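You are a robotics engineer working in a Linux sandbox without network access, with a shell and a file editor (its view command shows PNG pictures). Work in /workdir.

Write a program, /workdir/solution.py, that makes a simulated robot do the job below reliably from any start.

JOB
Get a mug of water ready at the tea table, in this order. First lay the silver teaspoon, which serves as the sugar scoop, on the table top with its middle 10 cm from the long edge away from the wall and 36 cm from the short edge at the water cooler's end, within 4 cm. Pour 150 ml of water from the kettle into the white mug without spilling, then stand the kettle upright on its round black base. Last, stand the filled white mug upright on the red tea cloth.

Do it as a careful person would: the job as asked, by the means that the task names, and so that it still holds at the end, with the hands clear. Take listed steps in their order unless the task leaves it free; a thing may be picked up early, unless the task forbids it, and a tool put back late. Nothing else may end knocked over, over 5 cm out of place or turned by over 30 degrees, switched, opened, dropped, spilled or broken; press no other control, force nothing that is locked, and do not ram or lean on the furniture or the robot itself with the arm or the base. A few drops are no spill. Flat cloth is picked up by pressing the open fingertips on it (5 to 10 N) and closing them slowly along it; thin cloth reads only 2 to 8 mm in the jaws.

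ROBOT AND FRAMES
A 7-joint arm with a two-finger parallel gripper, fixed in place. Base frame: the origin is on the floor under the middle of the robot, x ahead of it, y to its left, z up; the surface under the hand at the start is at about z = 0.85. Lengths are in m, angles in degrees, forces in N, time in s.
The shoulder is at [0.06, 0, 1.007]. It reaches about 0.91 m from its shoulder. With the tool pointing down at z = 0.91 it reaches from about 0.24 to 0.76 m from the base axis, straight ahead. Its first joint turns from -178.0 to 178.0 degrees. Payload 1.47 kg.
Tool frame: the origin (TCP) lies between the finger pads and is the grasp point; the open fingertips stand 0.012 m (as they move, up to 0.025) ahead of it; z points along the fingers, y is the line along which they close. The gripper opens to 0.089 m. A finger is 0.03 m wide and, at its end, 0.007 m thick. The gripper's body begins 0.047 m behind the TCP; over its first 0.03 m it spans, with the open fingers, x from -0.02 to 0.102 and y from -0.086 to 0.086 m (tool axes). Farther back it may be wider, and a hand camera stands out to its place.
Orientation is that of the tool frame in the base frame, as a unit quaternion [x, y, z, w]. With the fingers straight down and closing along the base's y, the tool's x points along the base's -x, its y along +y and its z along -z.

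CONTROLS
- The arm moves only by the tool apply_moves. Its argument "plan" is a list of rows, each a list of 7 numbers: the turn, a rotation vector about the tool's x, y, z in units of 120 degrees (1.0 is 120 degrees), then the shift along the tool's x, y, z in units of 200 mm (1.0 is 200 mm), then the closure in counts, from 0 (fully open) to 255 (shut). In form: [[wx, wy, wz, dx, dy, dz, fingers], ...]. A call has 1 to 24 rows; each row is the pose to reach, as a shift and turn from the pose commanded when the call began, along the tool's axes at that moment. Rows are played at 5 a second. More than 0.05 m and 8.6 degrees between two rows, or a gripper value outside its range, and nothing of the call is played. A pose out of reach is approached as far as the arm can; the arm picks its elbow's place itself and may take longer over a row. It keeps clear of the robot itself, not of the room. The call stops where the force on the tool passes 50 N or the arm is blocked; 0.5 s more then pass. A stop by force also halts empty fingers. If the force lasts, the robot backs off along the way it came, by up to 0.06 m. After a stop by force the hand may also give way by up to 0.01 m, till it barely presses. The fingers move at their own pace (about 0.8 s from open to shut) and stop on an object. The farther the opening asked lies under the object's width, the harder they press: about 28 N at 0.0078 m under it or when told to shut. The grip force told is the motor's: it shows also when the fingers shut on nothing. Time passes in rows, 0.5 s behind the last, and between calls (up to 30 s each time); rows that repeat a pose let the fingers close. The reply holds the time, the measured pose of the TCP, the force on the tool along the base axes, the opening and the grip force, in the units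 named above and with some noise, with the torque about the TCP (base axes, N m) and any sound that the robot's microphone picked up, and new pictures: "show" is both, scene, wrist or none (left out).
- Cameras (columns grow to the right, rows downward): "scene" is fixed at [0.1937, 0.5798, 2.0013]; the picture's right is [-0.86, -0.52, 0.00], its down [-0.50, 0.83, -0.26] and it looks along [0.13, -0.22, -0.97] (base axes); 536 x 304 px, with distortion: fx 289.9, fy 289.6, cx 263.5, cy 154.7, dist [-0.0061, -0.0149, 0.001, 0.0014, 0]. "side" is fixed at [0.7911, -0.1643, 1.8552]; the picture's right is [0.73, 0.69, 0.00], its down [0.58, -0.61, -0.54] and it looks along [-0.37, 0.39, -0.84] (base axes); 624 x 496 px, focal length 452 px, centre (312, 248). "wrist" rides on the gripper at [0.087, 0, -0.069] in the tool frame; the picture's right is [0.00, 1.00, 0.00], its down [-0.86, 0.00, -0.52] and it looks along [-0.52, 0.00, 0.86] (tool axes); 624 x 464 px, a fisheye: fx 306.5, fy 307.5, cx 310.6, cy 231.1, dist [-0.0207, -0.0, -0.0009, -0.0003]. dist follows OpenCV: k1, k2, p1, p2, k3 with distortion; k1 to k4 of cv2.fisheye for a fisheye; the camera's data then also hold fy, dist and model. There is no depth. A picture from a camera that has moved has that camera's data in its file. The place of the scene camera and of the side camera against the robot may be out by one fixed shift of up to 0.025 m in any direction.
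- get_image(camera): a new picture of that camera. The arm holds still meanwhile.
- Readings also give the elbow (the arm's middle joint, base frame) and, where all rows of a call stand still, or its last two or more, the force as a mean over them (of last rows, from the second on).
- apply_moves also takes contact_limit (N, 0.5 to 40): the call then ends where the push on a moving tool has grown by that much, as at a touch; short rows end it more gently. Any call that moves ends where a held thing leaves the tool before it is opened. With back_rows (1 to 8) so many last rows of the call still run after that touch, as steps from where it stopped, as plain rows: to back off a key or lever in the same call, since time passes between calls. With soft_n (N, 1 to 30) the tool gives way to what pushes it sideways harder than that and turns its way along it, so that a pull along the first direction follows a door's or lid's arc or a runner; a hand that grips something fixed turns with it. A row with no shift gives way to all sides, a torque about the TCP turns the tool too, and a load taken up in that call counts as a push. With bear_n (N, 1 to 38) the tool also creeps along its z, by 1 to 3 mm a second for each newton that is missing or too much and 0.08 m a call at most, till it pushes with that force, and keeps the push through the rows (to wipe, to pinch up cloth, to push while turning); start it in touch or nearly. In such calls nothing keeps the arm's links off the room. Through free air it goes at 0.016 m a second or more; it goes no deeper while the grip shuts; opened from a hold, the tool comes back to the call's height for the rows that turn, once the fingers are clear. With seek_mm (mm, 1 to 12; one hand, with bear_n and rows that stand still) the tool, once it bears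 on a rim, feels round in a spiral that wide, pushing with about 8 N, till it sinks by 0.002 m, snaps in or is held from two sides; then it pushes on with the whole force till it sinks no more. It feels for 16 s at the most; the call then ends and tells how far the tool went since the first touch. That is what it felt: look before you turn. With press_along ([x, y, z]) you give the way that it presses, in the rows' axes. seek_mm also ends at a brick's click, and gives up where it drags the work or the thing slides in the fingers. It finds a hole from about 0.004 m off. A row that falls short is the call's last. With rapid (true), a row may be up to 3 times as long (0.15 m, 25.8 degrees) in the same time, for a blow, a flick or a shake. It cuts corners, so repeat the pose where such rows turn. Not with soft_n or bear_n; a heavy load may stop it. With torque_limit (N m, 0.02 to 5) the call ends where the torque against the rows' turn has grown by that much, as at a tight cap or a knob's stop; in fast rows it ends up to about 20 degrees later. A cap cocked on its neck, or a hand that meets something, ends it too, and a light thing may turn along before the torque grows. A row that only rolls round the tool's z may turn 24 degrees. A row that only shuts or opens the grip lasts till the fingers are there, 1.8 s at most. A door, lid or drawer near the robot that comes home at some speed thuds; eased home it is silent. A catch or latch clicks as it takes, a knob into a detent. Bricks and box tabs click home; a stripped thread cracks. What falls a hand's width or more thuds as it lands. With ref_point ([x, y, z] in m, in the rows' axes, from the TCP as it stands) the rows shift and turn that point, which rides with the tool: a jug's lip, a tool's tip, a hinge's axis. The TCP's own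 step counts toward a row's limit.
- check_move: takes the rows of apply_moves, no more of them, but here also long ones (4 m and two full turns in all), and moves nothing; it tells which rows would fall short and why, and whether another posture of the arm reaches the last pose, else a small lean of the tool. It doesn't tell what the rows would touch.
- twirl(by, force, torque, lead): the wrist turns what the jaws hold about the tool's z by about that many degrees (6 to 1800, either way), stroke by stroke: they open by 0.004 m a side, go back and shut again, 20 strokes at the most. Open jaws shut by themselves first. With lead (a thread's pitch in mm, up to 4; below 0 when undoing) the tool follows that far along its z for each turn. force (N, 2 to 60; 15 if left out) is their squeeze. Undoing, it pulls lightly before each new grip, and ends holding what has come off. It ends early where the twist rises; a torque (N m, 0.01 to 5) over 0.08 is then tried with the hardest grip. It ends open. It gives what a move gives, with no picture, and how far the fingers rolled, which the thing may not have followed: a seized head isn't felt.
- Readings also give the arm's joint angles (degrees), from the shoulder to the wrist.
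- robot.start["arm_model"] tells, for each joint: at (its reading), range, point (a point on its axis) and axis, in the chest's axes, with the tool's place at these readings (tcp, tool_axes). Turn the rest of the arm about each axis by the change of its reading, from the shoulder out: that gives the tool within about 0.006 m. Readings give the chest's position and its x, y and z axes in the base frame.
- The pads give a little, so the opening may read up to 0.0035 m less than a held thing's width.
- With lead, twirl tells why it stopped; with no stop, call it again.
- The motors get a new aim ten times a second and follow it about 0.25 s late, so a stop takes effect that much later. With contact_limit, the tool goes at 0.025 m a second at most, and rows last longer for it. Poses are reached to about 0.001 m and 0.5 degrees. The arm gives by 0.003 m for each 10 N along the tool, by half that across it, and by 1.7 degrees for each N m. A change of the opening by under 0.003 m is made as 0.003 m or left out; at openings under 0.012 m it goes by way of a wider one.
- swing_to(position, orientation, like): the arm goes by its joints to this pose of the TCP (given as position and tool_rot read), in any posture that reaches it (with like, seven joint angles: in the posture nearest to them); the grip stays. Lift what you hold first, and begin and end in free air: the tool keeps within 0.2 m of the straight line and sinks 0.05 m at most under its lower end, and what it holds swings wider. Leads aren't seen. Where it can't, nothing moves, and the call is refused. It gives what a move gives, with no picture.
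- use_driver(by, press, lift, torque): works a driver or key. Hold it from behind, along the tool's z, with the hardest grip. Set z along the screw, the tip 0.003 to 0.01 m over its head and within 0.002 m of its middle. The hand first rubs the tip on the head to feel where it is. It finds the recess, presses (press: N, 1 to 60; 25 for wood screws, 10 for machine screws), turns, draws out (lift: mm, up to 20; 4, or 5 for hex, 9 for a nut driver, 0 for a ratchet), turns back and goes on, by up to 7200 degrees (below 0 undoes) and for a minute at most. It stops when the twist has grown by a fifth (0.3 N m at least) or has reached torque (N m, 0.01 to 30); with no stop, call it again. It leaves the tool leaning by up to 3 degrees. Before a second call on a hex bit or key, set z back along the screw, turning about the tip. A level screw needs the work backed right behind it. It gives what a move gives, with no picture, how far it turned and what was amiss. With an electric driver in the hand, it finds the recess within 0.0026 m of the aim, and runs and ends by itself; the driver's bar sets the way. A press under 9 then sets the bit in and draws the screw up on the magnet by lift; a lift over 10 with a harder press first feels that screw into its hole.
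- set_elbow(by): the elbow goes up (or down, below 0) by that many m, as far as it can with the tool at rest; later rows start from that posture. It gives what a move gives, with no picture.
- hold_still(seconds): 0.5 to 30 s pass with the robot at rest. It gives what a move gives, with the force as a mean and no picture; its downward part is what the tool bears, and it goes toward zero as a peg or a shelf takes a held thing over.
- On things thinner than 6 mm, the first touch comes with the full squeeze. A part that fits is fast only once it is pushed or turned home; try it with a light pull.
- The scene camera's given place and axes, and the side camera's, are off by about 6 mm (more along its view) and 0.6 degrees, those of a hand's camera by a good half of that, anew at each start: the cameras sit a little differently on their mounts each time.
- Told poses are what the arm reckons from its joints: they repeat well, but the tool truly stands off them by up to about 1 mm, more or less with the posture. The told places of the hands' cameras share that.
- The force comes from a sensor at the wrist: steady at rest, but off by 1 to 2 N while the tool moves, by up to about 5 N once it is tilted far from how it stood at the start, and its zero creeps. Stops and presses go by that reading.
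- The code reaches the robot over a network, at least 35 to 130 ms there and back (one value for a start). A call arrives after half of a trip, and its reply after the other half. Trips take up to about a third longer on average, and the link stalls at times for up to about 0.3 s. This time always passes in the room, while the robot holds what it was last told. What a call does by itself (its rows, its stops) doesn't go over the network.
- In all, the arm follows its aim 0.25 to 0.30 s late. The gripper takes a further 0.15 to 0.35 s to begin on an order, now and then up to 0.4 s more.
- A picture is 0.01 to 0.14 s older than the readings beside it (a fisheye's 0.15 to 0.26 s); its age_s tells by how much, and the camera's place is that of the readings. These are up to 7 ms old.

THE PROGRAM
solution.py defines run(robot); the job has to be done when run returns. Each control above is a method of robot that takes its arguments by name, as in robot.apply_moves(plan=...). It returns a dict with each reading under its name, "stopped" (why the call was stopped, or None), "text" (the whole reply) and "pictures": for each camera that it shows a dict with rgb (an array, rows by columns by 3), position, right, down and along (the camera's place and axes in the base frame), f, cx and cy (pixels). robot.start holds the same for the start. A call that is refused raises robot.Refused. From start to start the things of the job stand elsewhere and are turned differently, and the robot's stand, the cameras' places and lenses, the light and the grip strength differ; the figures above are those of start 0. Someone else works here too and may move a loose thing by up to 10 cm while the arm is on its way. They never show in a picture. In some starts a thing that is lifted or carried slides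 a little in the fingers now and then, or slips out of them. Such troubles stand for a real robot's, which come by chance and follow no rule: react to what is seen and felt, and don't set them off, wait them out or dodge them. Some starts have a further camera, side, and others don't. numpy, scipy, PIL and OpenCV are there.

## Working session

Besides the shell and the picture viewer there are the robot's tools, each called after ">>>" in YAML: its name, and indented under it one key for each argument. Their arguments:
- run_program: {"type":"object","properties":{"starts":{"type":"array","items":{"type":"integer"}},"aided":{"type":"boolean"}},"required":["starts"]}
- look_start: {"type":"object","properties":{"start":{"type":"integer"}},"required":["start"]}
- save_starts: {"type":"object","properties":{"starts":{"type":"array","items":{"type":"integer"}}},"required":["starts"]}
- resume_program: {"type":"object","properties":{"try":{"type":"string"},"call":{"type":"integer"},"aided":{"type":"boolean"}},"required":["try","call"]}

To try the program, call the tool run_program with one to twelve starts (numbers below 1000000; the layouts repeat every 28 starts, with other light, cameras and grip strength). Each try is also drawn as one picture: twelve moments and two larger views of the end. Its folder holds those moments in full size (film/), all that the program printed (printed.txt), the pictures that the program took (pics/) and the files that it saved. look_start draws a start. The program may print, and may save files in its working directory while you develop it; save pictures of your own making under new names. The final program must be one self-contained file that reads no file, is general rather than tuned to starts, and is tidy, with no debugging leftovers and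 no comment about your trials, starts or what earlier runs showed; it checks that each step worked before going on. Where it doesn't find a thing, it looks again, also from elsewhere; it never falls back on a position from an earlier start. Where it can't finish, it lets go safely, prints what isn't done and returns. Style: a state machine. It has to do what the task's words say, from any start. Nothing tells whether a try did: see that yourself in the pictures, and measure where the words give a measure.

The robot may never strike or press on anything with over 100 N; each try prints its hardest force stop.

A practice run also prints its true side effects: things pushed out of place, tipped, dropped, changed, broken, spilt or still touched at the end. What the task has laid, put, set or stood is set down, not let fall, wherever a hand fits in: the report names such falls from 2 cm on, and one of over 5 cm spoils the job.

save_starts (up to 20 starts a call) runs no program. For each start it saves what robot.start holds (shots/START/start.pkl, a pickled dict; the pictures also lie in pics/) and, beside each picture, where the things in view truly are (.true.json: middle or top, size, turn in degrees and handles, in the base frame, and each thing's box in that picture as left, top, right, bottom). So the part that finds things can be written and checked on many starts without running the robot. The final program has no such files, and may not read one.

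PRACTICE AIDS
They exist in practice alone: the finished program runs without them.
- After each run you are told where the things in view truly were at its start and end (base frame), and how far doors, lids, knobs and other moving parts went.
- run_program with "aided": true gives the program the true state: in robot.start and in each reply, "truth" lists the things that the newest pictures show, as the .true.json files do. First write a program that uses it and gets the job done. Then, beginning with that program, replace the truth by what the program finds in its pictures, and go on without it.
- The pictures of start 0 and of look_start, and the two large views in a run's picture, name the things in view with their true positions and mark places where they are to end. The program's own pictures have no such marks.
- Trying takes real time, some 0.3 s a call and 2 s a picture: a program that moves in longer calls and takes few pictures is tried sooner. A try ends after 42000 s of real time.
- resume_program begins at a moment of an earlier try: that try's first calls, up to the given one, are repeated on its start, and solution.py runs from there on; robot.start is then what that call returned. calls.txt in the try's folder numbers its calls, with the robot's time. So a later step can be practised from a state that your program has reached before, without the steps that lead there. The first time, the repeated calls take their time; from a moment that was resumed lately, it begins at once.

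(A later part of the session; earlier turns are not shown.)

```bash
cd /workdir; cat src/b_a_views.py src/b_b_shapes.py
```

```text
# ---------------------------------------------------------------------------------------------
# Pictures, and the two ways of reading them: probing for colours and fitting outlines
# ---------------------------------------------------------------------------------------------

def ramp(value, low, high):
    return np.clip((value - low) / (high - low), 0, 1)


def blur(image, sigma):
    return cv2.GaussianBlur(image, (0, 0), sigma)


def read(image, pixels):
    """The image's values at these pixels, interpolated."""
    return map_coordinates(image, [pixels[..., 1], pixels[..., 0]], order=1, mode="nearest")


def read_colours(rgb, pixels):
    return np.column_stack([read(rgb[..., channel], pixels) for channel in range(3)])


class View:
    """A picture with its camera."""

    def __init__(self, picture):
        u, _, v = np.linalg.svd(np.column_stack([picture[k] for k in ("right", "down", "along")]))
        self.pose = Pose(picture["position"], u @ v)
        self.focal = np.array([picture["f"], picture.get("fy", picture["f"])])
        self.centre = np.array([picture["cx"], picture["cy"]])
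        self.fisheye = picture.get("model") == "fisheye"
        self.dist = picture.get("dist", np.zeros(5))
        self.rgb = blur(np.asarray(picture["rgb"], np.float32), 0.6)
        self.usable = np.zeros(self.rgb.shape[:2], np.uint8)
        self.usable[3:-3, 3:-3] = 1
        if self.fisheye:
            rows, columns = np.indices(self.usable.shape)
            self.usable[np.hypot(columns - self.centre[0], rows - self.centre[1]) > 312] = 0
        self.balance(np.percentile(self.rgb.mean(2), 80))

    def balance(self, table_colour):
        """Works out the cues, from colours scaled so that the table top reads as 1."""
        tone = self.rgb / np.float32(table_colour)
        red, green, blue = np.moveaxis(tone, 2, 0)
        grey, top = tone.mean(2), tone.max(2) + 0.1
        brush = cv2.getStructuringElement(cv2.MORPH_ELLIPSE, (9, 9))
        streaks = sum(cv2.morphologyEx(grey, kind, brush)
                      for kind in (cv2.MORPH_TOPHAT, cv2.MORPH_BLACKHAT))
        self.cues = {
            "grey": grey,
            "dark": ramp(top, 0.65, 0.45),
            "red": ramp((red - np.maximum(green, blue)) / top, 0.36, 0.5),
            "tan": ramp(np.minimum(green - blue, red - green) / top, 0.08, 0.16) * ramp(top, 0.85, 1.05),
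            "vivid": ramp((np.maximum(green, blue) - red) / top, 0.25, 0.42),
            "white": ramp((blue - green) / top, 0.01, 0.05) * ramp(grey, 0.25, 0.45),
            "thin": ramp(blur(streaks, 1.2), 0.04, 0.22)}

    def remounted(self, correction):
        view = copy.copy(self)
        view.pose = self.pose @ correction
        return view

    def project(self, points):
        x, y, z = np.moveaxis((points - self.pose.p) @ self.pose.R, -1, 0)
        k = self.dist
        if self.fisheye:
            r = np.hypot(x, y) + 1e-9
            angle = np.arctan2(r, z)
            scale = angle * np.polyval([k[3], k[2], k[1], k[0], 1], np.minimum(angle, 1.4) ** 2) / r
            flat = [x * scale, y * scale]
        else:
            x, y = x / np.maximum(z, 1e-3), y / np.maximum(z, 1e-3)
            r2 = np.minimum(x * x + y * y, 2)
            scale = np.polyval([k[4], k[1], k[0], 1], r2)
            flat = [x * scale + 2 * k[2] * x * y + k[3] * (r2 + 2 * x * x),
                    y * scale + 2 * k[3] * x * y + k[2] * (r2 + 2 * y * y)]
        return np.stack(flat, -1) * self.focal + self.centre

    def sees(self, pixels):
        limits = np.array(self.usable.shape[::-1]) - 1
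        column, row = np.moveaxis(np.clip(pixels + 0.5, 0, limits).astype(int), -1, 0)
        return self.usable[row, column] > 0

    def without(self, *bodies):
        """This view, less what these convex bodies cover. Each is given as points."""
        view = copy.copy(self)
        view.usable = self.usable.copy()
        for points in bodies:
            hull = cv2.convexHull(np.clip(self.project(points), -5000, 5000).astype(np.int32))
            cv2.fillConvexPoly(view.usable, hull, 0)
        return view

    def within(self, body):
        view = copy.copy(self)
        view.usable = self.usable - self.without(body).usable
        return view

    def edges(self, pose, outline, reach):
        """Looks for the picture's edges within reach pixels of a thing's outline.

        Gives the outline's points in view, the normals there, the edges' places along these
        normals and how clear each edge is.
        """
        points, tangents, outward, signs = outline(pose.inverse() @ self.pose.p)
        pixels, ahead, out = (self.project(pose @ (points + 1e-4 * d))
                              for d in (0, tangents, outward))
        normals = unit((ahead - pixels) @ [[0, 1], [-1, 0]])
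        normals *= np.sign(np.sum(normals * (out - pixels), 1))[:, None]
        seen = self.sees(pixels + 2 * normals) & self.sees(pixels - 2 * normals)
        points, pixels, normals, signs = points[seen], pixels[seen], normals[seen], signs[seen]
        offsets = np.arange(-reach - 1.5, reach + 1.6, 0.5)
        profiles = read(self.cues["grey"], pixels[:, None] + offsets[:, None] * normals[:, None])
        rise = (profiles[:, 4:] - profiles[:, :-4]) / (profiles[:, 4:] + profiles[:, :-4] + 0.4)
        rise, offsets = np.where(signs[:, None], signs[:, None] * rise, np.abs(rise)), offsets[2:-2]
        peaks = (rise[:, 1:-1] >= rise[:, :-2]) & (rise[:, 1:-1] > rise[:, 2:])
        appeal = peaks * np.sqrt(np.maximum(rise[:, 1:-1], 0)) / (1 + (offsets[1:-1] / reach) ** 2)
        best, each = appeal.argmax(1) + 1, np.arange(len(points))
        before, peak, after = (rise[each, best + i] for i in (-1, 0, 1))
        fine = np.clip(0.25 * (after - before) / np.maximum(2 * peak - before - after, 1e-6), -1, 1)
        clarity = ramp(peak, 0.008, 0.04) * peaks.any(1)
        return points, normals, np.sum(pixels * normals, 1) + offsets[best] + fine, clarity


Guess = namedtuple("Guess", "views outline pose spread pivot", defaults=(None,))
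Sighting = namedtuple("Sighting", "pose share")
FIXED = np.zeros(6)


def nudge(x):
    return Pose(x[:3], turn(x[3:]))


def fit_together(guesses, reaches, camera_spread=FIXED):
    """Moves things, and the camera on its mount, till their outlines lie on the pictures' edges.

    A spread tells how far something may be off: three shifts and three turns, about its pivot
    or else its origin. Gives for each thing its pose and the share of its outline that is borne
    out, and then the camera's correction.
    """
    spreads = np.array([guess.spread for guess in guesses] + [camera_spread], float)
    free = spreads > 0

    def poses(x):
        steps = np.zeros_like(spreads)
        steps[free] = x * spreads[free]
        pivots = [guess.pivot or Pose() for guess in guesses]
        return [guess.pose @ pivot @ nudge(step) @ pivot.inverse()
                for guess, pivot, step in zip(guesses, pivots, steps)], nudge(steps[-1])

    def misses(x):
        things, camera = poses(x)
        return np.concatenate([
            np.sum(view.remounted(camera).project(things[i] @ points) * normals, 1) - places
            for i, view, (points, normals, places, _) in found])

    x = np.zeros(free.sum())
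    for reach in reaches:
        things, camera = poses(x)
        found = [(i, view, view.remounted(camera).edges(things[i], guess.outline, reach))
                 for i, guess in enumerate(guesses) for view in guess.views]
        clarity = np.concatenate([edges[3] for _, _, edges in found])
        for _ in range(3):
            miss = misses(x)
            slopes = np.array([(misses(x + 0.01 * step) - miss) / 0.01 for step in np.eye(len(x))])
            weighted = slopes * clarity / (1 + (3 * miss / reach) ** 2) ** 2
            x = x - np.linalg.solve(weighted @ slopes.T + 4 * np.eye(len(x)), weighted @ miss + 4 * x)
    owner = np.concatenate([np.full(len(edges[3]), i) for i, _, edges in found])
    borne_out = (np.abs(misses(x)) < 1.5) & (clarity > 0.2)
    things, camera = poses(x)
    return [Sighting(pose, borne_out[owner == i].sum() / max((owner == i).sum(), 20))
            for i, pose in enumerate(things)], camera


def best_fit(views, outline, poses, spread, reaches, pivot=None):
    """The sighting that is borne out best, of those that begin at these poses."""
    sightings = [fit_together([Guess(views, outline, pose, spread, pivot)], reaches)[0][0]
                 for pose in poses]
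    return max(sightings, key=lambda sighting: sighting.share)


def probe(views, cue, points, least=0.4):
    """The cue's mean over each set of points (sets, points, 3), for each view that shows it."""
    means = []
    for view in views:
        pixels = view.project(points)
        seen = view.sees(pixels)
        mean = np.sum(read(view.cues[cue], pixels) * seen, -1) / np.maximum(seen.sum(-1), 1)
        means.append(np.ma.masked_where(seen.mean(-1) < least, mean))
    return np.ma.array(means)


def spread_over(places, yaws, points):
    """The points of a thing for each of its places and yaws."""
    return places[:, None] + points @ turn(np.outer(yaws, UP)).transpose(0, 2, 1)


# ---------------------------------------------------------------------------------------------
# Outlines. Each gives, for an eye in the thing's frame, the points that the eye sees on it, the
# outline's way there, the way outward, and whether outside is brighter (1), darker (-1) or either.
# ---------------------------------------------------------------------------------------------

def joined(*parts):
    return tuple(np.concatenate(column) for column in zip(*parts))


def kept(part, keep):
    return tuple(column[keep] for column in part)


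def line(start, end, outward, sign, count):
    return (np.linspace(start, end, count), np.tile(unit(np.subtract(end, start)), (count, 1)),
            np.tile(outward, (count, 1)), np.full(count, sign))


def circle(radius, z, sign, count):
    outward = ring(1, 0, count)
    return radius * outward + z * UP, np.cross(UP, outward), outward, np.full(count, sign)


def fingers_outline(eye):
    lines = (((-0.014, 0.0444, -0.022), (-0.014, 0.0444, 0.006), (-1, -1, 0), 12),
             ((-0.010, 0.0444, 0.0096), (0.010, 0.0444, 0.0096), (0, -1, 1), 12),
             ((0.016, 0.0475, 0.0088), (0.016, 0.0505, 0.0088), (1, 0, 1), 6),
             ((0.016, 0.0512, 0.007), (0.016, 0.0512, -0.003), (0, 1, 0), 8),
             ((0.009, 0.0675, -0.0394), (0.009, 0.0745, -0.0467), (0, 1, 1), 8))
    return joined(*(line(*(np.array(a[:3]) * [1, side, 1]), 1, a[3])
                    for a in lines for side in (-1, 1)))


def table_outline(eye):
    corners = np.array([[-1, -1, 0], [1, -1, 0], [1, 1, 0], [-1, 1, 0]]) * [*TABLE_HALF, 0]
    sides = zip(corners, np.roll(corners, -1, 0), (40, 24, 20, 24))
    return joined(*(line(a + 0.03 * (b - a), b - 0.03 * (b - a), unit(a + b), -1, count)
                    for a, b, count in sides))


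def base_outline(eye):
    rim, foot = circle(BASE_R, BASE_H, 1, 48), circle(BASE_R - 0.002, 0.001, 1, 48)
    return joined(kept(rim, np.sum(rim[2] * (eye - rim[0]), 1) < 0),
                  kept(foot, np.sum(foot[2] * (eye - foot[0]), 1) > 0))


def mug_outline(eye):
    return joined(circle(MUG_INNER_R, MUG_H, 1, 32), circle(MUG_R, MUG_H, -1, 32))


def spoon_outline(eye):
    rim, _, outward, signs = circle(1, 0, 0, 32)
    bowl = (rim * [0.0215, 0.014, 0] + SPOON_BOWL + 0.013 * UP,
            unit(np.cross(UP, outward) * [0.0215, 0.014, 0]), outward, signs)
    return joined(bowl, *(line((-0.064, side * 0.0045, 0.006), (0.02, side * 0.002, 0.01),
                               (0, side, 0), 0, 10) for side in (-1, 1)))


def handle_line(count):
    """Points along the middle of the kettle's handle, and its way there."""
    lengths = np.r_[0, np.cumsum(np.linalg.norm(np.diff(HANDLE_KNOTS, axis=0), axis=1))]
    curve, at = PchipInterpolator(lengths, HANDLE_KNOTS), np.linspace(0, lengths[-1], count)
    return curve(at), unit(curve(at, 1))


def kettle_outline(eye):
    middle, way = handle_line(36)
    across, signs = unit(np.cross(way, middle - eye)), np.ones(len(middle))
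    handle = [(middle + side * HANDLE_R * across, way, side * across, signs) for side in (-1, 1)]
    _, way, outward, signs = (column[..., ::-1] for column in circle(1, 0, 1, 24))
    collar = (COLLAR_AT + COLLAR_R * outward, way, np.tile([-1, 0, 0], (24, 1)), signs)
    lid = circle(LID_R, LID_H, 1, 60)
    parts = joined(*handle, kept(collar, outward @ unit(eye - COLLAR_AT) > 0.4),
                   kept(lid, np.abs(lid[2][:, 0]) < 0.9), circle(KETTLE_R, 0.005, 1, 32))
    sight = parts[0][:, None] + np.linspace(0.015, 0.2, 16)[:, None] * unit(eye - parts[0])[:, None]
    radius = np.interp(sight[..., 2], [0, LID_H, LID_H + 0.008, LID_H + 0.014],
                       [KETTLE_R - 0.003, LID_R - 0.002, 0.05, 0], right=0)
    return kept(parts, np.all(np.hypot(sight[..., 0], sight[..., 1]) >= radius, 1))
```

```bash
cd /workdir; cat src/b_c_find.py src/d_eyes.py
```

```text
# ---------------------------------------------------------------------------------------------
# Finding things: a coarse search by colour, then a fit of the outline at the likeliest places
# ---------------------------------------------------------------------------------------------

SLIDE = np.array([0.015, 0.015, 0, 0, 0, 0])
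SLIDE_AND_TURN = SLIDE + [0, 0, 0, 0, 0, 10 * DEG]
ALL_YAWS = np.arange(0, 360, 5) * DEG


def grid(half_x, half_y, step):
    xs, ys = (step * np.arange(-(half // step), half // step + 1) for half in (half_x, half_y))
    return np.array(list(itertools.product(xs, ys, [0])))


def disc(radius, z):
    return np.vstack([ring(radius, z, 12), ring(radius / 2, z, 6), z * UP])


def drum(radius, top_radius, height):
    return np.vstack([ring(radius, 0, 20), ring(top_radius, height, 20)])


def block(x0, x1, half_y, z0, z1):
    return np.array(list(itertools.product((x0, x1), (-half_y, half_y), (z0, z1))))


MUG_BODIES = [drum(MUG_R + 0.003, MUG_R + 0.003, MUG_H), block(0.03, 0.082, 0.011, 0.02, 0.09)]
KETTLE_BODIES = [drum(KETTLE_R + 0.003, LID_R + 0.005, LID_H + 0.01),
                 block(0.105, 0.137, 0.015, 0.035, 0.185), block(0.05, 0.12, 0.015, 0.165, 0.195)]
BASE_BODIES = [drum(BASE_R + 0.004, BASE_R + 0.004, BASE_H)]
JAR_BODIES = [drum(JAR_R + 0.008, JAR_R + 0.008, JAR_H)]


def peaks(scores, places, count, gap):
    """The indices of the highest scores whose places lie at least gap apart."""
    scores, found = np.ma.filled(scores, -1.0).copy(), []
    for _ in range(count):
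        found.append(int(np.argmax(scores)))
        scores[np.linalg.norm(places - places[found[-1]], axis=1) < gap] = -2
    return found


def average(views, cue, points):
    return probe(views, cue, points[None]).mean(0).filled(0)[0]


def likely_places(views, cue, places, points, around, count):
    """The places where the cue is strongest on a thing's points, as against those round it."""
    on, off = (probe(views, cue, places[:, None] + part) for part in (points, around))
    return places[peaks(on.mean(0) - off.mean(0) + 0.5 * on.min(0), places, count, 0.05)]


def likely_turns(views, cue, place, points, count):
    scores = probe(views, cue, spread_over(place[None], ALL_YAWS, points)).mean(0)
    return [Pose(place, turn(UP * ALL_YAWS[i])) for i in peaks(scores, heading(ALL_YAWS), count, 0.4)]


def find_table(views):
    """The table: a rectangle ahead of the robot that is brighter than what lies round it."""
    edge, _, outward, _ = (column[::2] for column in table_outline(None))
    poses, scores = [], []
    for yaw in np.arange(-120, 31, 3) * DEG:
        places = Pose.upright(0, 0, yaw) @ (grid(0.25, 0.15, 0.025) + [0, 0.58, 0])
        inside, outside = (spread_over(places, [yaw], edge + d * outward) for d in (-0.025, 0.025))
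        score = 0
        for view in views:
            a, b = view.project(inside), view.project(outside)
            contrast = np.log((read(view.cues["grey"], a) + 0.1) / (read(view.cues["grey"], b) + 0.1))
            score += np.mean(ramp(contrast, 0.05, 0.25) * view.sees(a) * view.sees(b), 1)
        poses.append(Pose(places[np.argmax(score)], turn(UP * yaw)))
        scores.append(score.max())
    return best_fit(views, table_outline, [poses[np.argmax(scores)]], 2 * SLIDE_AND_TURN,
                    (20, 12, 8, 4, 3))


def find_kettle(views, places, seats):
    """The kettle, by its dark lid and handle. It stands at one of the places or of the seats."""
    spots = likely_places(views, "dark", places, disc(LID_R - 0.006, LID_H),
                          ring(LID_R + 0.015, LID_H, 12), 3)
    sightings = []
    for spot in [*spots, *seats]:
        poses = likely_turns(views, "dark", spot, handle_line(24)[0], 3)
        sightings.append(best_fit(views, kettle_outline, poses, SLIDE_AND_TURN, (12, 6, 3)))
    rough = max(sightings, key=lambda sighting: sighting.share).pose
    return best_fit(views, kettle_outline, [rough], SLIDE_AND_TURN + [0, 0, 0.01, 0, 0, 0], (6, 3, 2))


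def find_base(views, places):
    spots = likely_places(views, "dark", places, disc(BASE_R - 0.006, BASE_SEAT),
                          ring(BASE_R + 0.015, 0, 12), 2)
    return best_fit(views, base_outline, map(Pose, spots), SLIDE, (10, 5, 2))


def find_mugs(views, places):
    """What may be mugs, by their rims: a list of (its sighting, whether it is white)."""
    rim, inside = ring(MUG_R - 0.002, MUG_H, 16), ring(MUG_R - 0.016, MUG_H, 8)
    wall = np.vstack([ring(MUG_R - 0.006, z, 10) for z in (0.01, 0.04)])
    handle = np.array([(0.055, 0, 0.082), (0.066, 0, 0.075), (0.072, 0, 0.06), (0.066, 0, 0.04)])
    mugs = []
    for spot in likely_places(views, "thin", places, rim, inside, 6):
        pose, share = best_fit(views, mug_outline, [Pose(spot)], SLIDE, (6, 3, 2))
        white = average(views, "vivid", pose @ wall) < 0.25
        (pose,) = likely_turns(views, "white" if white else "vivid", pose.p, handle, 1)
        mugs.append((Sighting(pose, share), white))
    return mugs


def find_jar(views, places):
    """The sugar jar, by its wooden lid."""
    lid = disc(JAR_R - 0.008, JAR_H)
    (spot,) = likely_places(views, "tan", places, lid, ring(JAR_R + 0.008, JAR_H, 16), 1)
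    return Sighting(Pose(spot), average(views, "tan", spot + lid))


def find_cloth(views, table):
    """The middle of the red patch on the table, and how much of a cloth it makes."""
    cells = grid(*TABLE_HALF, 0.005)
    red = probe(views, "red", (table @ cells)[:, None]).max(0).filled(0) > 0.5
    if red.sum() < 3:
        return Sighting(table, 0.0)
    (x, y), _, _ = cv2.minAreaRect(np.float32(cells[red, :2]))
    return Sighting(table @ Pose([x, y, 0]), red.sum() * 0.005 ** 2 / CLOTH_AREA)


def fit_spoon(views, places, pivot):
    """The spoon, by its glints. The point pivot of its own frame is at one of the places."""
    stem = np.linspace([-0.066, 0, 0.006], [0.02, 0, 0.01], 10)
    bowl = SPOON_BOWL + ring(1, 0.012, 8) * [0.015, 0.009, 1]
    turns = np.repeat(turn(np.outer(np.arange(0, 360, 4) * DEG, UP)), len(places), 0)
    middles = np.tile(places, (len(turns) // len(places), 1)) - turns @ pivot
    scores = sum(probe(views, "thin", middles[:, None] + part @ turns.transpose(0, 2, 1)).mean(0)
                 for part in (stem, bowl))
    likeliest = peaks(scores, np.hstack([middles, 0.05 * turns[:, 0]]), 4, 0.008)
    pose, share = best_fit(views, spoon_outline, [Pose(middles[i], turns[i]) for i in likeliest],
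                           SLIDE_AND_TURN / 2, (4, 3, 2))
    glint = min(average(views, "thin", pose @ part) for part in (stem, bowl))
    return Sighting(pose, share * ramp(glint, 0.1, 0.3))


def find_spoon(views, places, table, mug):
    """The spoon, across the mug's rim or on the table."""
    sightings = [fit_spoon(views, mug @ grid(0.02, 0.02, 0.004) + (MUG_H - SPOON_SAG) * UP, 0 * UP)]
    top = table @ grid(*(TABLE_HALF - 0.014), 0.021)
    views = [view.within(top).without(*(mug @ body for body in MUG_BODIES)) for view in views]
    for spot in likely_places(views, "thin", places, disc(0.012, 0.012), ring(0.035, 0, 12), 3):
        sightings.append(fit_spoon(views, spot + grid(0.012, 0.012, 0.004), SPOON_BOWL))
    return max(sightings, key=lambda sighting: sighting.share)


# ---------------------------------------------------------------------------------------------
# The eyes
# ---------------------------------------------------------------------------------------------

LEAST_SHARE = 0.55
MOUNT_SPREAD = np.array([0.004] * 3 + [0.4 * DEG] * 3)
SCENE_SPREAD = np.array([0.015] * 3 + [0.7 * DEG] * 3)
HAND_TOP_ROW = 405
OUTLINES = {"table": table_outline, "kettle": kettle_outline, "base": base_outline,
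            "mug": mug_outline, "spoon": spoon_outline}


def finger_bodies(opening):
    """The fingers and their links as convex bodies in the tool's frame."""
    profiles = (((-0.001, -0.001), (0.009, -0.001), (0.014, -0.045), (-0.001, -0.05)),
                ((0, -0.042), (0.02, -0.04), (0.044, -0.062), (0.03, -0.085), (-0.008, -0.085)))
    return [np.array([(x, side * (opening / 2 + y), fingertip(opening) + z)
                      for x in (-0.017, 0.02) for y, z in profile])
            for profile in profiles for side in (-1, 1)]


class Eyes:
    """Keeps the world up to date from the cameras' pictures."""

    def __init__(self, arm, world):
        self.arm, self.world = arm, world
        self.scene_mount = None
        picture = arm.robot.start["pictures"]["wrist"]
        fingers = Guess([View(picture)], fingers_outline, arm.pose, FIXED)
        self.mount = fit_together([fingers], (24, 12, 6, 3, 2), MOUNT_SPREAD)[1]
        self.fingers = fingers._replace(views=[View(picture).remounted(self.mount)])
        self.first_view = self.hand_view(picture)

    def hand_view(self, picture):
        fingers = [self.arm.pose @ body for body in finger_bodies(self.arm.width)]
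        view = View(picture).remounted(self.mount).without(*fingers)
        view.usable[HAND_TOP_ROW:] = 0
        return view

    def look(self):
        return self.hand_view(self.arm.picture("wrist"))

    def find_table(self, views):
        """Finds the table in the hand camera's views or, with none yet, roughly by the scene's."""
        others = views or [View(self.arm.picture("scene"))]
        self.world.table = find_table([self.first_view] + others).pose

    def find_things(self, views):
        """Finds all that stands on the table. Gives the names of the things that it misses."""
        world = self.world
        places = world.table @ grid(*(TABLE_HALF - 0.025), 0.007)
        for view in views:
            pixels = view.project(places)
            view.balance(np.median(read_colours(view.rgb, pixels[view.sees(pixels)]), 0))
        found, others, unmasked = {}, [], views

        def note(sighting, bodies=()):
            nonlocal views
            if sighting.share < LEAST_SHARE:
                return None
            views = [view.without(*(sighting.pose @ body for body in bodies)) for view in views]
            return sighting.pose

        found["cloth"] = note(find_cloth(views, world.table))
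        kettle = note(find_kettle(views, places[::2], [world.seat] if world.base else []), KETTLE_BODIES)
        if kettle and kettle.p[2] > TABLE_Z + BASE_SEAT / 2:
            found.update(kettle=kettle, base=world.base or Pose(kettle.at_height(TABLE_Z).p))
        else:
            found.update(kettle=kettle and kettle.at_height(TABLE_Z),
                         base=note(find_base(views, places[::2]), BASE_BODIES))
        others.append((note(find_jar(views, places[::2]), JAR_BODIES), False))
        mugs = find_mugs(views, places)
        others += [(note(mug, MUG_BODIES), True) for mug, white in mugs if not white]
        whites = [mug for mug, white in mugs if white and mug.share >= LEAST_SHARE]
        found["mug"] = max(whites, key=lambda mug: mug.share).pose if whites else None
        found["spoon"] = found["mug"] and note(find_spoon(views, places, world.table, found["mug"]))
        others = [(pose, is_mug) for pose, is_mug in others if pose]
        world.others = others + [old for old in world.others
                                 if all(apart(old[0], pose) > 0.11 for pose, _ in others)]
        vars(world).update({name: pose for name, pose in found.items() if pose})
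        missing = [name for name, pose in found.items() if not pose]
        if not missing and self.scene_mount is None:
            self.calibrate(unmasked)
        return missing

    def guesses(self, views, spread):
        """All things with outlines, where they are thought to be."""
        world = self.world
        hidden = [view.without(world.kettle @ KETTLE_BODIES[0]) for view in views]
        return [Guess(views if name == "kettle" else hidden, outline, getattr(world, name),
                      spread * [1, 1, 1, 1, 1, name not in ("base", "mug")])
                for name, outline in OUTLINES.items()]

    def calibrate(self, views):
        """Finds how both cameras truly sit, from the things seen from several sides."""
        guesses = self.guesses(views, SLIDE_AND_TURN)
        sightings, correction = fit_together(guesses + [self.fingers], (8, 5, 3, 2, 2), MOUNT_SPREAD)
        self.mount = self.mount @ correction
        vars(self.world).update({name: seen.pose for name, seen in zip(OUTLINES, sightings)})
        guesses = self.guesses([View(self.arm.picture("scene"))], FIXED)[:3]
        self.scene_mount = fit_together(guesses, (14, 8, 4, 2), SCENE_SPREAD)[1]
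```

```bash
cd /workdir; cat src/c_plan.py
```

```text
# ---------------------------------------------------------------------------------------------
# Reach and clearance
# ---------------------------------------------------------------------------------------------

class Kinematics:
    """The arm as a chain of turning joints, worked out for many postures at once."""

    def __init__(self, start):
        model, chest = start["arm_model"], np.array(start["chest position"])
        self.home = np.radians(model["at"])
        self.range = np.radians(model["range"])
        self.range[3, 0] = 25 * DEG
        self.points = np.array(model["point"]) + chest
        self.axes = unit(model["axis"])
        self.cross = np.cross(np.eye(3)[None], self.axes[:, None])
        self.tool = Pose(np.array(model["tcp"]) + chest, np.array(model["tool_axes"]).T)
        self.shoulder = self.points[0]

    def forward(self, q):
        """The tool's places and orientations, and the joints' points and axes."""
        R, p = np.tile(np.eye(3), (len(q), 1, 1)), np.zeros((len(q), 3))
        points, directions = [], []
        for j, angle in enumerate((q - self.home).T[:, :, None, None]):
            points.append(p + R @ self.points[j])
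            directions.append(R @ self.axes[j])
            k = self.cross[j]
            R = R @ (np.eye(3) + np.sin(angle) * k + (1 - np.cos(angle)) * (k @ k))
            p = points[-1] - R @ self.points[j]
        return p + R @ self.tool.p, R @ self.tool.R, np.stack(points, 1), np.stack(directions, 1)

    def solve(self, q, places, turns, rounds, lift=0.0):
        """Postures near q for these tool poses, how far they miss, and their joints' points.

        Like the robot, it moves the joints as little as it can. With lift, the elbow rises.
        """
        for _ in range(rounds):
            p, R, points, directions = self.forward(q)
            error = np.hstack([places - p, 0.3 * turn_of(turns @ R.transpose(0, 2, 1))])
            J_t = np.concatenate([np.cross(directions, p[:, None] - points), 0.3 * directions], 2)
            J = J_t.transpose(0, 2, 1)
            inverse = J_t @ np.linalg.inv(J @ J_t + 2e-4 * np.eye(6))
            ease = (-lift * q * [0, 0, 1, 0, 0, 0, 0])[..., None]
            step = (inverse @ (error[..., None] - J @ ease) + ease)[..., 0]
            q = q + step / np.maximum(1, np.abs(step).max(1, keepdims=True) / 0.4)
            if not lift:
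                q = np.clip(q, *self.range.T)
        return q, np.linalg.norm(error, axis=1), points

    def postures(self, poses):
        """Elbow-up postures for these tool poses."""
        places, turns = np.array([a.p for a in poses]), np.array([a.R for a in poses])
        wrists = places - 0.2 * turns[:, :, 2] - self.shoulder
        q = np.tile(np.radians([0, -5, 0, 105, 0, 70, 0]), (len(poses), 1))
        q[:, 0] = np.arctan2(wrists[:, 1], wrists[:, 0])
        left = Rotation.from_matrix(self.forward(q)[1].transpose(0, 2, 1) @ turns).as_quat()
        q[:, 6] = wrap(2 * np.arctan2(left[:, 2], left[:, 3]))
        q = self.solve(q, places, turns, 24, lift=0.2)[0]
        q[:, 6] = wrap(q[:, 6])
        return q

    def slack(self, q):
        """How far each posture is from a joint's limit and from the stretched arm."""
        return np.minimum(q - self.range[:, 0], self.range[:, 1] - q).min(1)


def hand_balls(opening):
    """The hand with its camera and the wrist as balls (x, y, z, radius) in the tool's frame."""
    half, tip = opening / 2, fingertip(opening)
    balls = [(*CAMERA_AT, 0.024), (0.068, 0, -0.10, 0.012), (0.048, 0, -0.125, 0.014)]
    balls += [(0, 0, z, 0.045) for z in (-0.17, -0.21, -0.25)]
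    for side in (-1, 1):
        balls += [(x, side * (half + 0.005), tip - back, 0.007)
                  for x in (-0.009, 0.009) for back in (0.007, 0.022, 0.037)]
        balls += [(0, side * (half + 0.022), tip - 0.055, 0.018),
                  (0, side * (0.6 * half + 0.036), -0.062, 0.016)]
        balls += [(0, side * y, z, r) for y, z, r in
                  ((0.026, -0.07, 0.025), (0.022, -0.10, 0.032), (0.014, -0.13, 0.038))]
    return np.array(balls)


def balls_of(points, radius):
    return np.column_stack([points, np.full(len(points), radius)])


def placed(pose, balls):
    return np.column_stack([pose @ balls[:, :3], balls[:, 3]])


KETTLE_HANDLE = balls_of([(x, 0, z) for x, z in (
    (0.07, 0.178), (0.09, 0.177), (0.11, 0.17), (0.119, 0.15), (0.12, 0.13), (0.121, 0.11),
    (0.122, 0.09), (0.123, 0.07), (0.12, 0.05), (0.10, 0.045))], 0.014)
KETTLE_FITTINGS = np.array([
    (-0.072, 0, 0.188, 0.011), (-0.06, 0, 0.172, 0.012), (-0.016, 0, 0.214, 0.014),
    (0.044, -0.076, 0.022, 0.009), (0.055, -0.095, 0.025, 0.016)])
KETTLE_SHELL = np.vstack([KETTLE_HANDLE, KETTLE_FITTINGS] + [
    balls_of(ring(r, z, count), 0) for r, z, count in
    ((0.04, 0, 6), (KETTLE_R, 0, 20), (0.076, 0.05, 14), (0.071, 0.10, 14), (0.065, 0.15, 14),
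     (0.06, 0.204, 12))])
MUG_HANDLE = np.array([(0.052, 0, 0.076, 0.01), (0.066, 0, 0.056, 0.013), (0.052, 0, 0.034, 0.01)])
MUG_SHELL = np.vstack([MUG_HANDLE] + [balls_of(ring(MUG_R, z, 14), 0) for z in (0, 0.05, MUG_H)])
SPOON_SHELL = np.array([(x, 0, 0.008, 0.006) for x in np.arange(-0.066, 0.02, 0.014)]
                       + [(0.038, 0, 0.008, 0.014), (0.056, 0, 0.01, 0.014)])
NO_LOAD = np.zeros((0, 4))


class Obstacles:
    """The room and the things in it. The parts named in without are left out."""

    def __init__(self, world, without=()):
        self.to_table = world.table.inverse()
        self.top = "table" not in without
        self.wall = WALL_Y
        if world.base is not None:
            self.wall = max(WALL_Y, (self.to_table @ world.base.p)[1] + BASE_R)
        self.cones, balls = [], [NO_LOAD]
        shapes = {"kettle": (KETTLE_R + 0.002, LID_R + 0.002, 0.206, KETTLE_FITTINGS),
                  "mug": (MUG_R, MUG_R, MUG_H, MUG_HANDLE),
                  "base": (BASE_R, BASE_R, BASE_H, NO_LOAD)}
        for name, (foot, head, height, extras) in shapes.items():
            pose = getattr(world, name)
            if pose is not None and name not in without:
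                self.cones.append((pose.p, foot, head, height))
                balls.append(placed(pose, extras))
        for pose, is_mug in world.others:
            radius, height = (MUG_R, MUG_H) if is_mug else (JAR_R, JAR_H)
            self.cones.append((pose.p, radius, radius, height))
            balls.append(placed(pose, MUG_HANDLE if is_mug else NO_LOAD))
        if world.kettle is not None and "kettle" not in without:
            balls.append(placed(world.kettle, KETTLE_HANDLE))
        if world.spoon is not None and "spoon" not in without:
            balls.append(placed(world.spoon, SPOON_SHELL))
        self.balls = np.vstack(balls)

    def clearance(self, centres, radii):
        """The least gap between balls (..., n, 3) and the obstacles."""
        x, y, z = np.moveaxis(self.to_table @ centres, -1, 0)
        gap = np.min([self.wall - y, corner_gap(BOARD_Y - y, BOARD_Z - z),
                      corner_gap(x - COOLER_X, COOLER_Y - y)], 0)
        if self.top:
            gap = np.minimum(gap, 2 * corner_gap(z, -TABLE_HALF[1] - y) - radii)
        for foot_at, foot, head, height in self.cones:
            dx, dy, dz = np.moveaxis(centres - foot_at, -1, 0)
            radius = foot + (head - foot) * np.clip(dz / height, 0, 1)
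            gap = np.minimum(gap, corner_gap(np.hypot(dx, dy) - radius, dz - height))
        square = (centres ** 2).sum(-1)
        for ball in self.balls:
            away = np.sqrt(np.abs(square - 2 * centres @ ball[:3] + ball[:3] @ ball[:3]))
            gap = np.minimum(gap, away - ball[3])
        return (gap - radii).min(-1)


def corner_gap(a, b):
    """The signed distance to the region where both a and b are below zero."""
    return np.where((a > 0) & (b > 0), np.hypot(a, b), np.maximum(a, b))


# ---------------------------------------------------------------------------------------------
# Choosing moves
# ---------------------------------------------------------------------------------------------

SPOON_OPENING, LOOP_OPENING, PINCH_OPENING = 0.028, 0.046, 0.05
LOW_CARRY, HIGH_CARRY = 0.04, 0.13
LOOP_APPROACH = 0.075
LIP_BEHIND, LIP_ABOVE = 0.020, 0.018
STEEPEST_POUR = 92 * DEG
LEAST_ROOM = 0.008

Choice = namedtuple("Choice", "merit room posture plan")
NO_CHOICE = Choice(-np.inf, -np.inf, None, None)


def best_of(rooms, costs, postures, plans, enough=0.035):
    """The plan with most room, less its cost. Room beyond enough earns nothing."""
    merits = np.where(rooms > LEAST_ROOM, np.minimum(rooms, enough) - costs, -np.inf)
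    i = int(np.argmax(merits))
    return Choice(merits[i], rooms[i], postures[i], plans[i]) if merits[i] > -np.inf else NO_CHOICE


def loop_grip(side, slope):
    """The tool in the kettle's frame when it takes the handle's bar from one side."""
    R = axes([0, -side * np.cos(slope), -np.sin(slope)], UP)
    return Pose([0.119, 0, 0.138], turn([0, -3 * DEG, 0]) @ R)


def down_grip(at, lean, way):
    """A grip from above, closing along y, leaning toward x, with the camera at x times way."""
    return Pose(at, axes([-np.sin(lean), 0, -np.cos(lean)], [way, 0, 0]))


class Pouring(namedtuple("Pouring", "mug yaw carry")):
    """A way to pour: with the kettle's handle toward yaw and its foot at first carry high."""

    def pose(self, tilt):
        """The kettle at this tilt, with its lip as low over the mug as its foot allows."""
        R = turn(UP * self.yaw) @ turn([0, -tilt, 0])
        foot = np.interp(tilt, [20 * DEG, 65 * DEG], [self.carry, 0.03])
        height = max(MUG_H + LIP_ABOVE, LIP[2] * np.cos(tilt) + foot)
        behind = np.interp(tilt, [0, 40 * DEG], [0.075, LIP_BEHIND])
        return Pose(self.mug.p + behind * heading(self.yaw) + height * UP - R @ LIP, R)

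    def path(self, first, last, steps=10):
        return [self.pose(tilt) for tilt in np.linspace(first, last, steps + 1)]


def carrying(start, end, spin, height, bow):
    """An upright thing's way at this height from above start to above end, bowed sideways."""
    first, last = start.at_height(TABLE_Z + height), end.at_height(TABLE_Z + height)
    aside = np.cross(UP, unit(last.p - first.p))
    return [first] + [a.shifted(bow * np.sin(np.pi * (i + 1) / 14) * aside)
                      for i, a in enumerate(between(first, last, 14, spin))]


class Planner:
    def __init__(self, kinematics, world):
        self.kin, self.world = kinematics, world

    def rate(self, paths, opening, obstacles, posture=None, load=NO_LOAD):
        """For tool paths of equal length: the room that each leaves, and its last posture.

        A path that comes near the end of the arm's reach counts as leaving little room.
        """
        places = np.array([[a.p for a in path] for path in paths])
        turns = np.array([[a.R for a in path] for path in paths])
        q = (self.kin.postures([path[0] for path in paths]) if posture is None
             else np.broadcast_to(posture, (len(paths), 7)))
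        balls = np.vstack([hand_balls(opening), load])
        radii = np.r_[balls[:, 3], 0.055, 0.055, 0.06]
        rooms = np.full(len(paths), np.inf)
        for p, R in zip(places.swapaxes(0, 1), turns.swapaxes(0, 1)):
            q, miss, joints = self.kin.solve(q, p, R, 5)
            wrist, elbow = joints[:, 5:6], joints[:, 3:4]
            forearm = wrist + np.array([0, 0.3, 0.6])[:, None] * (elbow - wrist)
            centres = np.hstack([p[:, None] + balls[:, :3] @ R.transpose(0, 2, 1), forearm])
            own = np.linalg.norm((centres[:, :-3] - self.kin.shoulder)[..., :2], axis=-1).min(1)
            rooms = np.min([rooms, obstacles.clearance(centres, radii), own - 0.14,
                            np.where(miss < 0.003, 0.009 + 0.03 * self.kin.slack(q), -1)], 0)
        return rooms, q

    def way_to(self, start, posture, goal, opening, obstacles, load=NO_LOAD):
        """A free path of the tool to goal: straight if that leaves room, else over a high point."""
        end = self.kin.postures([goal])[0]
        inward = unit((self.kin.shoulder - (start.p + goal.p) / 2) * [1, 1, 0])
        paths, costs = [], []
        for level, pull, extra in itertools.product((None, 0.22, 0.30, 0.38), (0, 0.1), (0, 1)):
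            spin = twist(start, goal)
            spin -= extra * np.copysign(2 * np.pi, spin)
            ends = [a if level is None else a.at_height(max(a.p[2], TABLE_Z + level))
                    for a in (start, goal)]
            across = [a.shifted(pull * inward * np.sin(np.pi * (i + 1) / 20))
                      for i, a in enumerate(between(*ends, 20, spin))]
            paths.append(between(start, ends[0], 4) + across + between(ends[1], goal, 4))
            costs.append(0.01 * (level or 0) + 0.02 * pull + 0.001 * abs(spin))
        rooms, q = self.rate(paths, opening, obstacles, posture, load)
        costs = np.array(costs) + 0.1 * (np.abs(q[:, 6] - end[6]) > np.pi)
        return best_of(rooms, costs, q, paths, enough=0.03)

    def view(self, target, distances, slopes, azimuths, posture, count=1):
        """Tool poses from which the hand camera looks at target, the handiest first."""
        poses, costs = [], []
        for (i, distance), (j, slope), azimuth in itertools.product(
                enumerate(distances), enumerate(slopes), azimuths):
            ahead, pitch = heading(azimuth), slope - CAMERA_TILT
            R = axes(ahead * np.cos(pitch) - UP * np.sin(pitch), ahead + UP)
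            along = ahead * np.cos(slope) - UP * np.sin(slope)
            poses.append(Pose(target - distance * along - R @ CAMERA_AT, R))
            costs.append(0.004 * (i + j))
        rooms, q = self.rate([[a] for a in poses], FULL_OPENING, Obstacles(self.world))
        merits = np.minimum(rooms, 0.05) - costs - 0.003 * np.abs(q - posture).max(1)
        return [poses[i] for i in np.argsort(-merits) if rooms[i] > 0.02][:count]

    def spoon_place(self, grip, world=None):
        """Where and how turned to lay the spoon, held with this grip. The plan is its pose."""
        world = world or self.world
        offsets = np.vstack([[0, 0, 0], ring(0.011, 0, 6), ring(0.022, 0, 10)])
        places = [Pose(world.spoon_goal + offset, turn(UP * yaw))
                  for offset in offsets for yaw in np.arange(-180, 180, 15) * DEG]
        paths = [[(a @ grip).shifted(UP * h) for h in (0.12, 0.06, 0)] for a in places]
        load = placed(grip.inverse(), SPOON_SHELL)
        rooms, q = self.rate(paths, SPOON_OPENING, Obstacles(world, ("spoon", "table")), None, load)
        costs = [0.6 * np.linalg.norm(a.p - world.spoon_goal)
                 + 0.002 * abs(wrap(a.yaw - world.spoon.yaw)) for a in places]
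        return best_of(rooms, np.array(costs), q, places, enough=0.025)

    def spoon_grip(self, world=None):
        """How to take the spoon so that it can be laid down. The plan is the grip."""
        world, best = world or self.world, NO_CHOICE
        obstacles = Obstacles(world, ("spoon", "table", "mug") if world.spoon_on_mug
                              else ("spoon", "table"))
        for lean, way in itertools.product(np.array([0, 14, -14]) * DEG, (-1, 1)):
            tips = Pose([0, 0, 0.0005 + 0.015 * abs(np.sin(lean))], down_grip(UP, lean, way).R)
            grip = tips.backed(fingertip(0))
            path = [(world.spoon @ grip).backed(d) for d in (0.09, 0.04, 0)]
            (room,), _ = self.rate([path], SPOON_OPENING, obstacles)
            if room > LEAST_ROOM:
                place = self.spoon_place(grip, world)
                merit = min(place.merit, room) - 0.02 * abs(lean) - 0.001 * way
                if merit > best.merit:
                    best = Choice(merit, min(room, place.room), None, grip)
                if best.merit > 0.02:
                    break
        return best

    def pour(self, kettle, grip, posture, world=None):
        """From which side to pour with the kettle. The plan is (a Pouring, the kettle's way)."""
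        world = world or self.world
        plans, paths, costs = [], [], []
        for spin, height in itertools.product(np.arange(-195, 196, 15) * DEG,
                                              (LOW_CARRY, HIGH_CARRY)):
            pouring = Pouring(world.mug, kettle.yaw + spin, height)
            way = carrying(kettle, pouring.pose(0), spin, height, 0)
            tilting = pouring.path(0, STEEPEST_POUR)
            plans.append((pouring, way))
            paths.append([a @ grip for a in way + tilting + tilting[-3::-2]])
            costs.append(0.003 * abs(spin) + 0.12 * height)
        rooms, q = self.rate(paths, 0.024, Obstacles(world, ("kettle", "mug")), posture,
                             placed(grip.inverse(), KETTLE_SHELL))
        feet = np.array([[a @ KETTLE_SHELL[:, :3] for a in way] for _, way in plans])
        past_mug = Obstacles(world, ("kettle",)).clearance(feet, KETTLE_SHELL[:, 3]).min(1)
        return best_of(np.minimum(rooms, past_mug), np.array(costs), q, plans, enough=0.03)

    def seat(self, kettle, grip, posture, spot, world=None):
        """How to carry the kettle to above this spot and leave it there. The plan is its way."""
        world = world or self.world
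        plans, paths, costs = [], [], []
        for spin, height, bow in itertools.product(np.arange(-210, 211, 15) * DEG,
                                                   (LOW_CARRY, HIGH_CARRY), (0, 0.05, -0.05)):
            seated = Pose(spot, turn(UP * (kettle.yaw + spin)))
            plans.append(carrying(kettle, seated, spin, height, bow))
            paths.append([a @ grip for a in plans[-1] + [seated]])
            costs.append(0.003 * abs(spin) + 0.08 * height + 0.04 * abs(bow))
        obstacles = Obstacles(world, ("kettle", "base", "table"))
        rooms, q = self.rate(paths, LOOP_OPENING, obstacles, posture,
                             placed(grip.inverse(), KETTLE_SHELL))
        leave, _ = self.rate([[path[-1].backed(LOOP_APPROACH)] for path in paths],
                             LOOP_OPENING, obstacles, q)
        return best_of(np.minimum(rooms, leave), np.array(costs), q, plans, enough=0.03)

    def kettle_grip(self, to_pour, world=None):
        """How to take the kettle so that it can pour and reach its base. The plan is the grip."""
        world, best = world or self.world, NO_CHOICE
        for slope, side in itertools.product(np.array([7, 14, 25]) * DEG, (1, -1)):
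            if side == 1 and best.room > 0.011:
                break
            grip = loop_grip(side, slope)
            taken = world.kettle @ grip
            path = [taken.backed(LOOP_APPROACH), taken, taken.shifted(UP * LOW_CARRY)]
            (room,), (q,) = self.rate([path], LOOP_OPENING, Obstacles(world, ("kettle",)))
            stages, kettle = [best_of(np.array([room]), 0, [q], [grip])], world.kettle
            if to_pour and stages[-1].plan is not None:
                stages.append(self.pour(kettle, grip, q, world))
                kettle = stages[-1].plan and stages[-1].plan[1][-1]
            if stages[-1].plan is not None:
                stages.append(self.seat(kettle, grip, stages[-1].posture, world.seat, world))
            merits = [stage.merit for stage in stages]
            merit = min(merits) + np.mean(merits)
            if merit > best.merit:
                best = Choice(merit, min(stage.room for stage in stages), q, grip)
        return best

    def kettle_shift(self, spoon_to_lay):
        """How to slide the kettle, by the top of its handle, to where the job can be done.

        The plan is (the grip, the kettle's path).
        """
        world, start, best = self.world, self.world.kettle, NO_CHOICE
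        things = Obstacles(world, ("kettle", "table"))
        steps = np.arange(-0.15, 0.151, 0.03)
        moves = sorted(itertools.product(steps, steps, np.arange(-180, 181, 30) * DEG),
                       key=lambda m: np.hypot(m[0], m[1]) + 0.04 * abs(m[2]))
        least = min(0.01, things.clearance(start @ KETTLE_SHELL[:, :3], KETTLE_SHELL[:, 3]) - 0.001)
        grips = [down_grip([0.104, 0, 0.188], lean * DEG, way)
                 for lean, way in ((15, -1), (3, -1), (0, 1), (-20, 1), (-41, 1))]
        tried = []
        for dx, dy, spin in moves[1:]:
            end = Pose(start.p + world.table.R @ [dx, dy, 0], turn(UP * (start.yaw + spin)))
            if (np.any(np.abs((world.table.inverse() @ end.p)[:2]) > TABLE_HALF - KETTLE_R - 0.02)
                    or any(apart(end, a) < 0.05 and abs(wrap(end.yaw - a.yaw)) < 0.1 for a in tried)):
                continue
            gap = things.clearance(end @ KETTLE_SHELL[:, :3], KETTLE_SHELL[:, 3])
            crowding = np.linalg.norm(end @ KETTLE_SHELL[:, :3] - world.spoon_goal, axis=1).min()
            if gap < 0.025 or (spoon_to_lay and crowding < 0.085):
                continue
            halfway = Pose(end.p, start.R)
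            for way in (between(start, end, 12, spin),
                        between(start, halfway, 4) + between(halfway, end, 8, spin)):
                shells = np.array([a @ KETTLE_SHELL[:, :3] for a in way])
                if things.clearance(shells, KETTLE_SHELL[:, 3]).min() > least:
                    break
            else:
                continue
            tried.append(end)
            paths = [[(start @ g).backed(0.07)] + [a @ g for a in [start] + way]
                     + [(end @ g).backed(0.07)] for g in grips]
            rooms, q = self.rate(paths, PINCH_OPENING, things)
            pinch = best_of(rooms + 0.006, 0.001 * np.arange(len(grips)), q, grips)
            if pinch.plan is None:
                continue
            after = copy.copy(world)
            after.kettle = end
            room = pinch.room
            if spoon_to_lay:
                spoon = self.spoon_grip(after)
                if spoon.plan is None:
                    continue
                room = min(room, spoon.room)
                after.spoon = self.spoon_place(spoon.plan, after).plan
            room = min(room, self.kettle_grip(True, after).room)
            if room > max(best.room, LEAST_ROOM):
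                best = Choice(room, room, None, (pinch.plan, way))
            if best.room > 0.016 or (best.plan is not None and len(tried) > 15):
                break
        return best

    def mug_grip(self):
        """How to take the mug round its body and carry it to the cloth. The plan is the grip."""
        world = self.world
        angles = np.array([0, 20, -20, 40, -40, 180, 160, -160, 140, -140]) * DEG
        grips = [Pose(R=turn(UP * a)) @ down_grip(UP * (MUG_H - 0.022), 0, -1) for a in angles]
        paths = [[(world.mug @ g).backed(d) for d in (0.1, 0.05, 0)] for g in grips]
        rooms, q = self.rate(paths, FULL_OPENING, Obstacles(world, ("mug",)))
        rooms = np.minimum(rooms, [self.mug_place(g).room for g in grips])
        return best_of(rooms, 0.01 * np.abs(np.sin(angles)) + 0.002 * np.abs(q[:, 6]), q, grips)

    def mug_place(self, grip):
        """How turned to stand the held mug on the cloth. The plan is its pose."""
        world = self.world
        spins = np.arange(-90, 91, 15) * DEG
        places = [Pose(world.cloth.p + offset, turn(UP * (world.mug.yaw + spin)))
                  for offset in np.vstack([[0, 0, 0], ring(0.025, 0, 6)]) for spin in spins]
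        rooms, q = self.rate([[(a @ grip).backed(d) for d in (0.08, 0)] for a in places],
                             FULL_OPENING, Obstacles(world, ("mug", "table")), None,
                             placed(grip.inverse(), MUG_SHELL))
        costs = [0.5 * apart(a, world.cloth) + 0.004 * abs(wrap(a.yaw - world.mug.yaw))
                 for a in places]
        return best_of(rooms, np.array(costs), q, places, enough=0.025)
```

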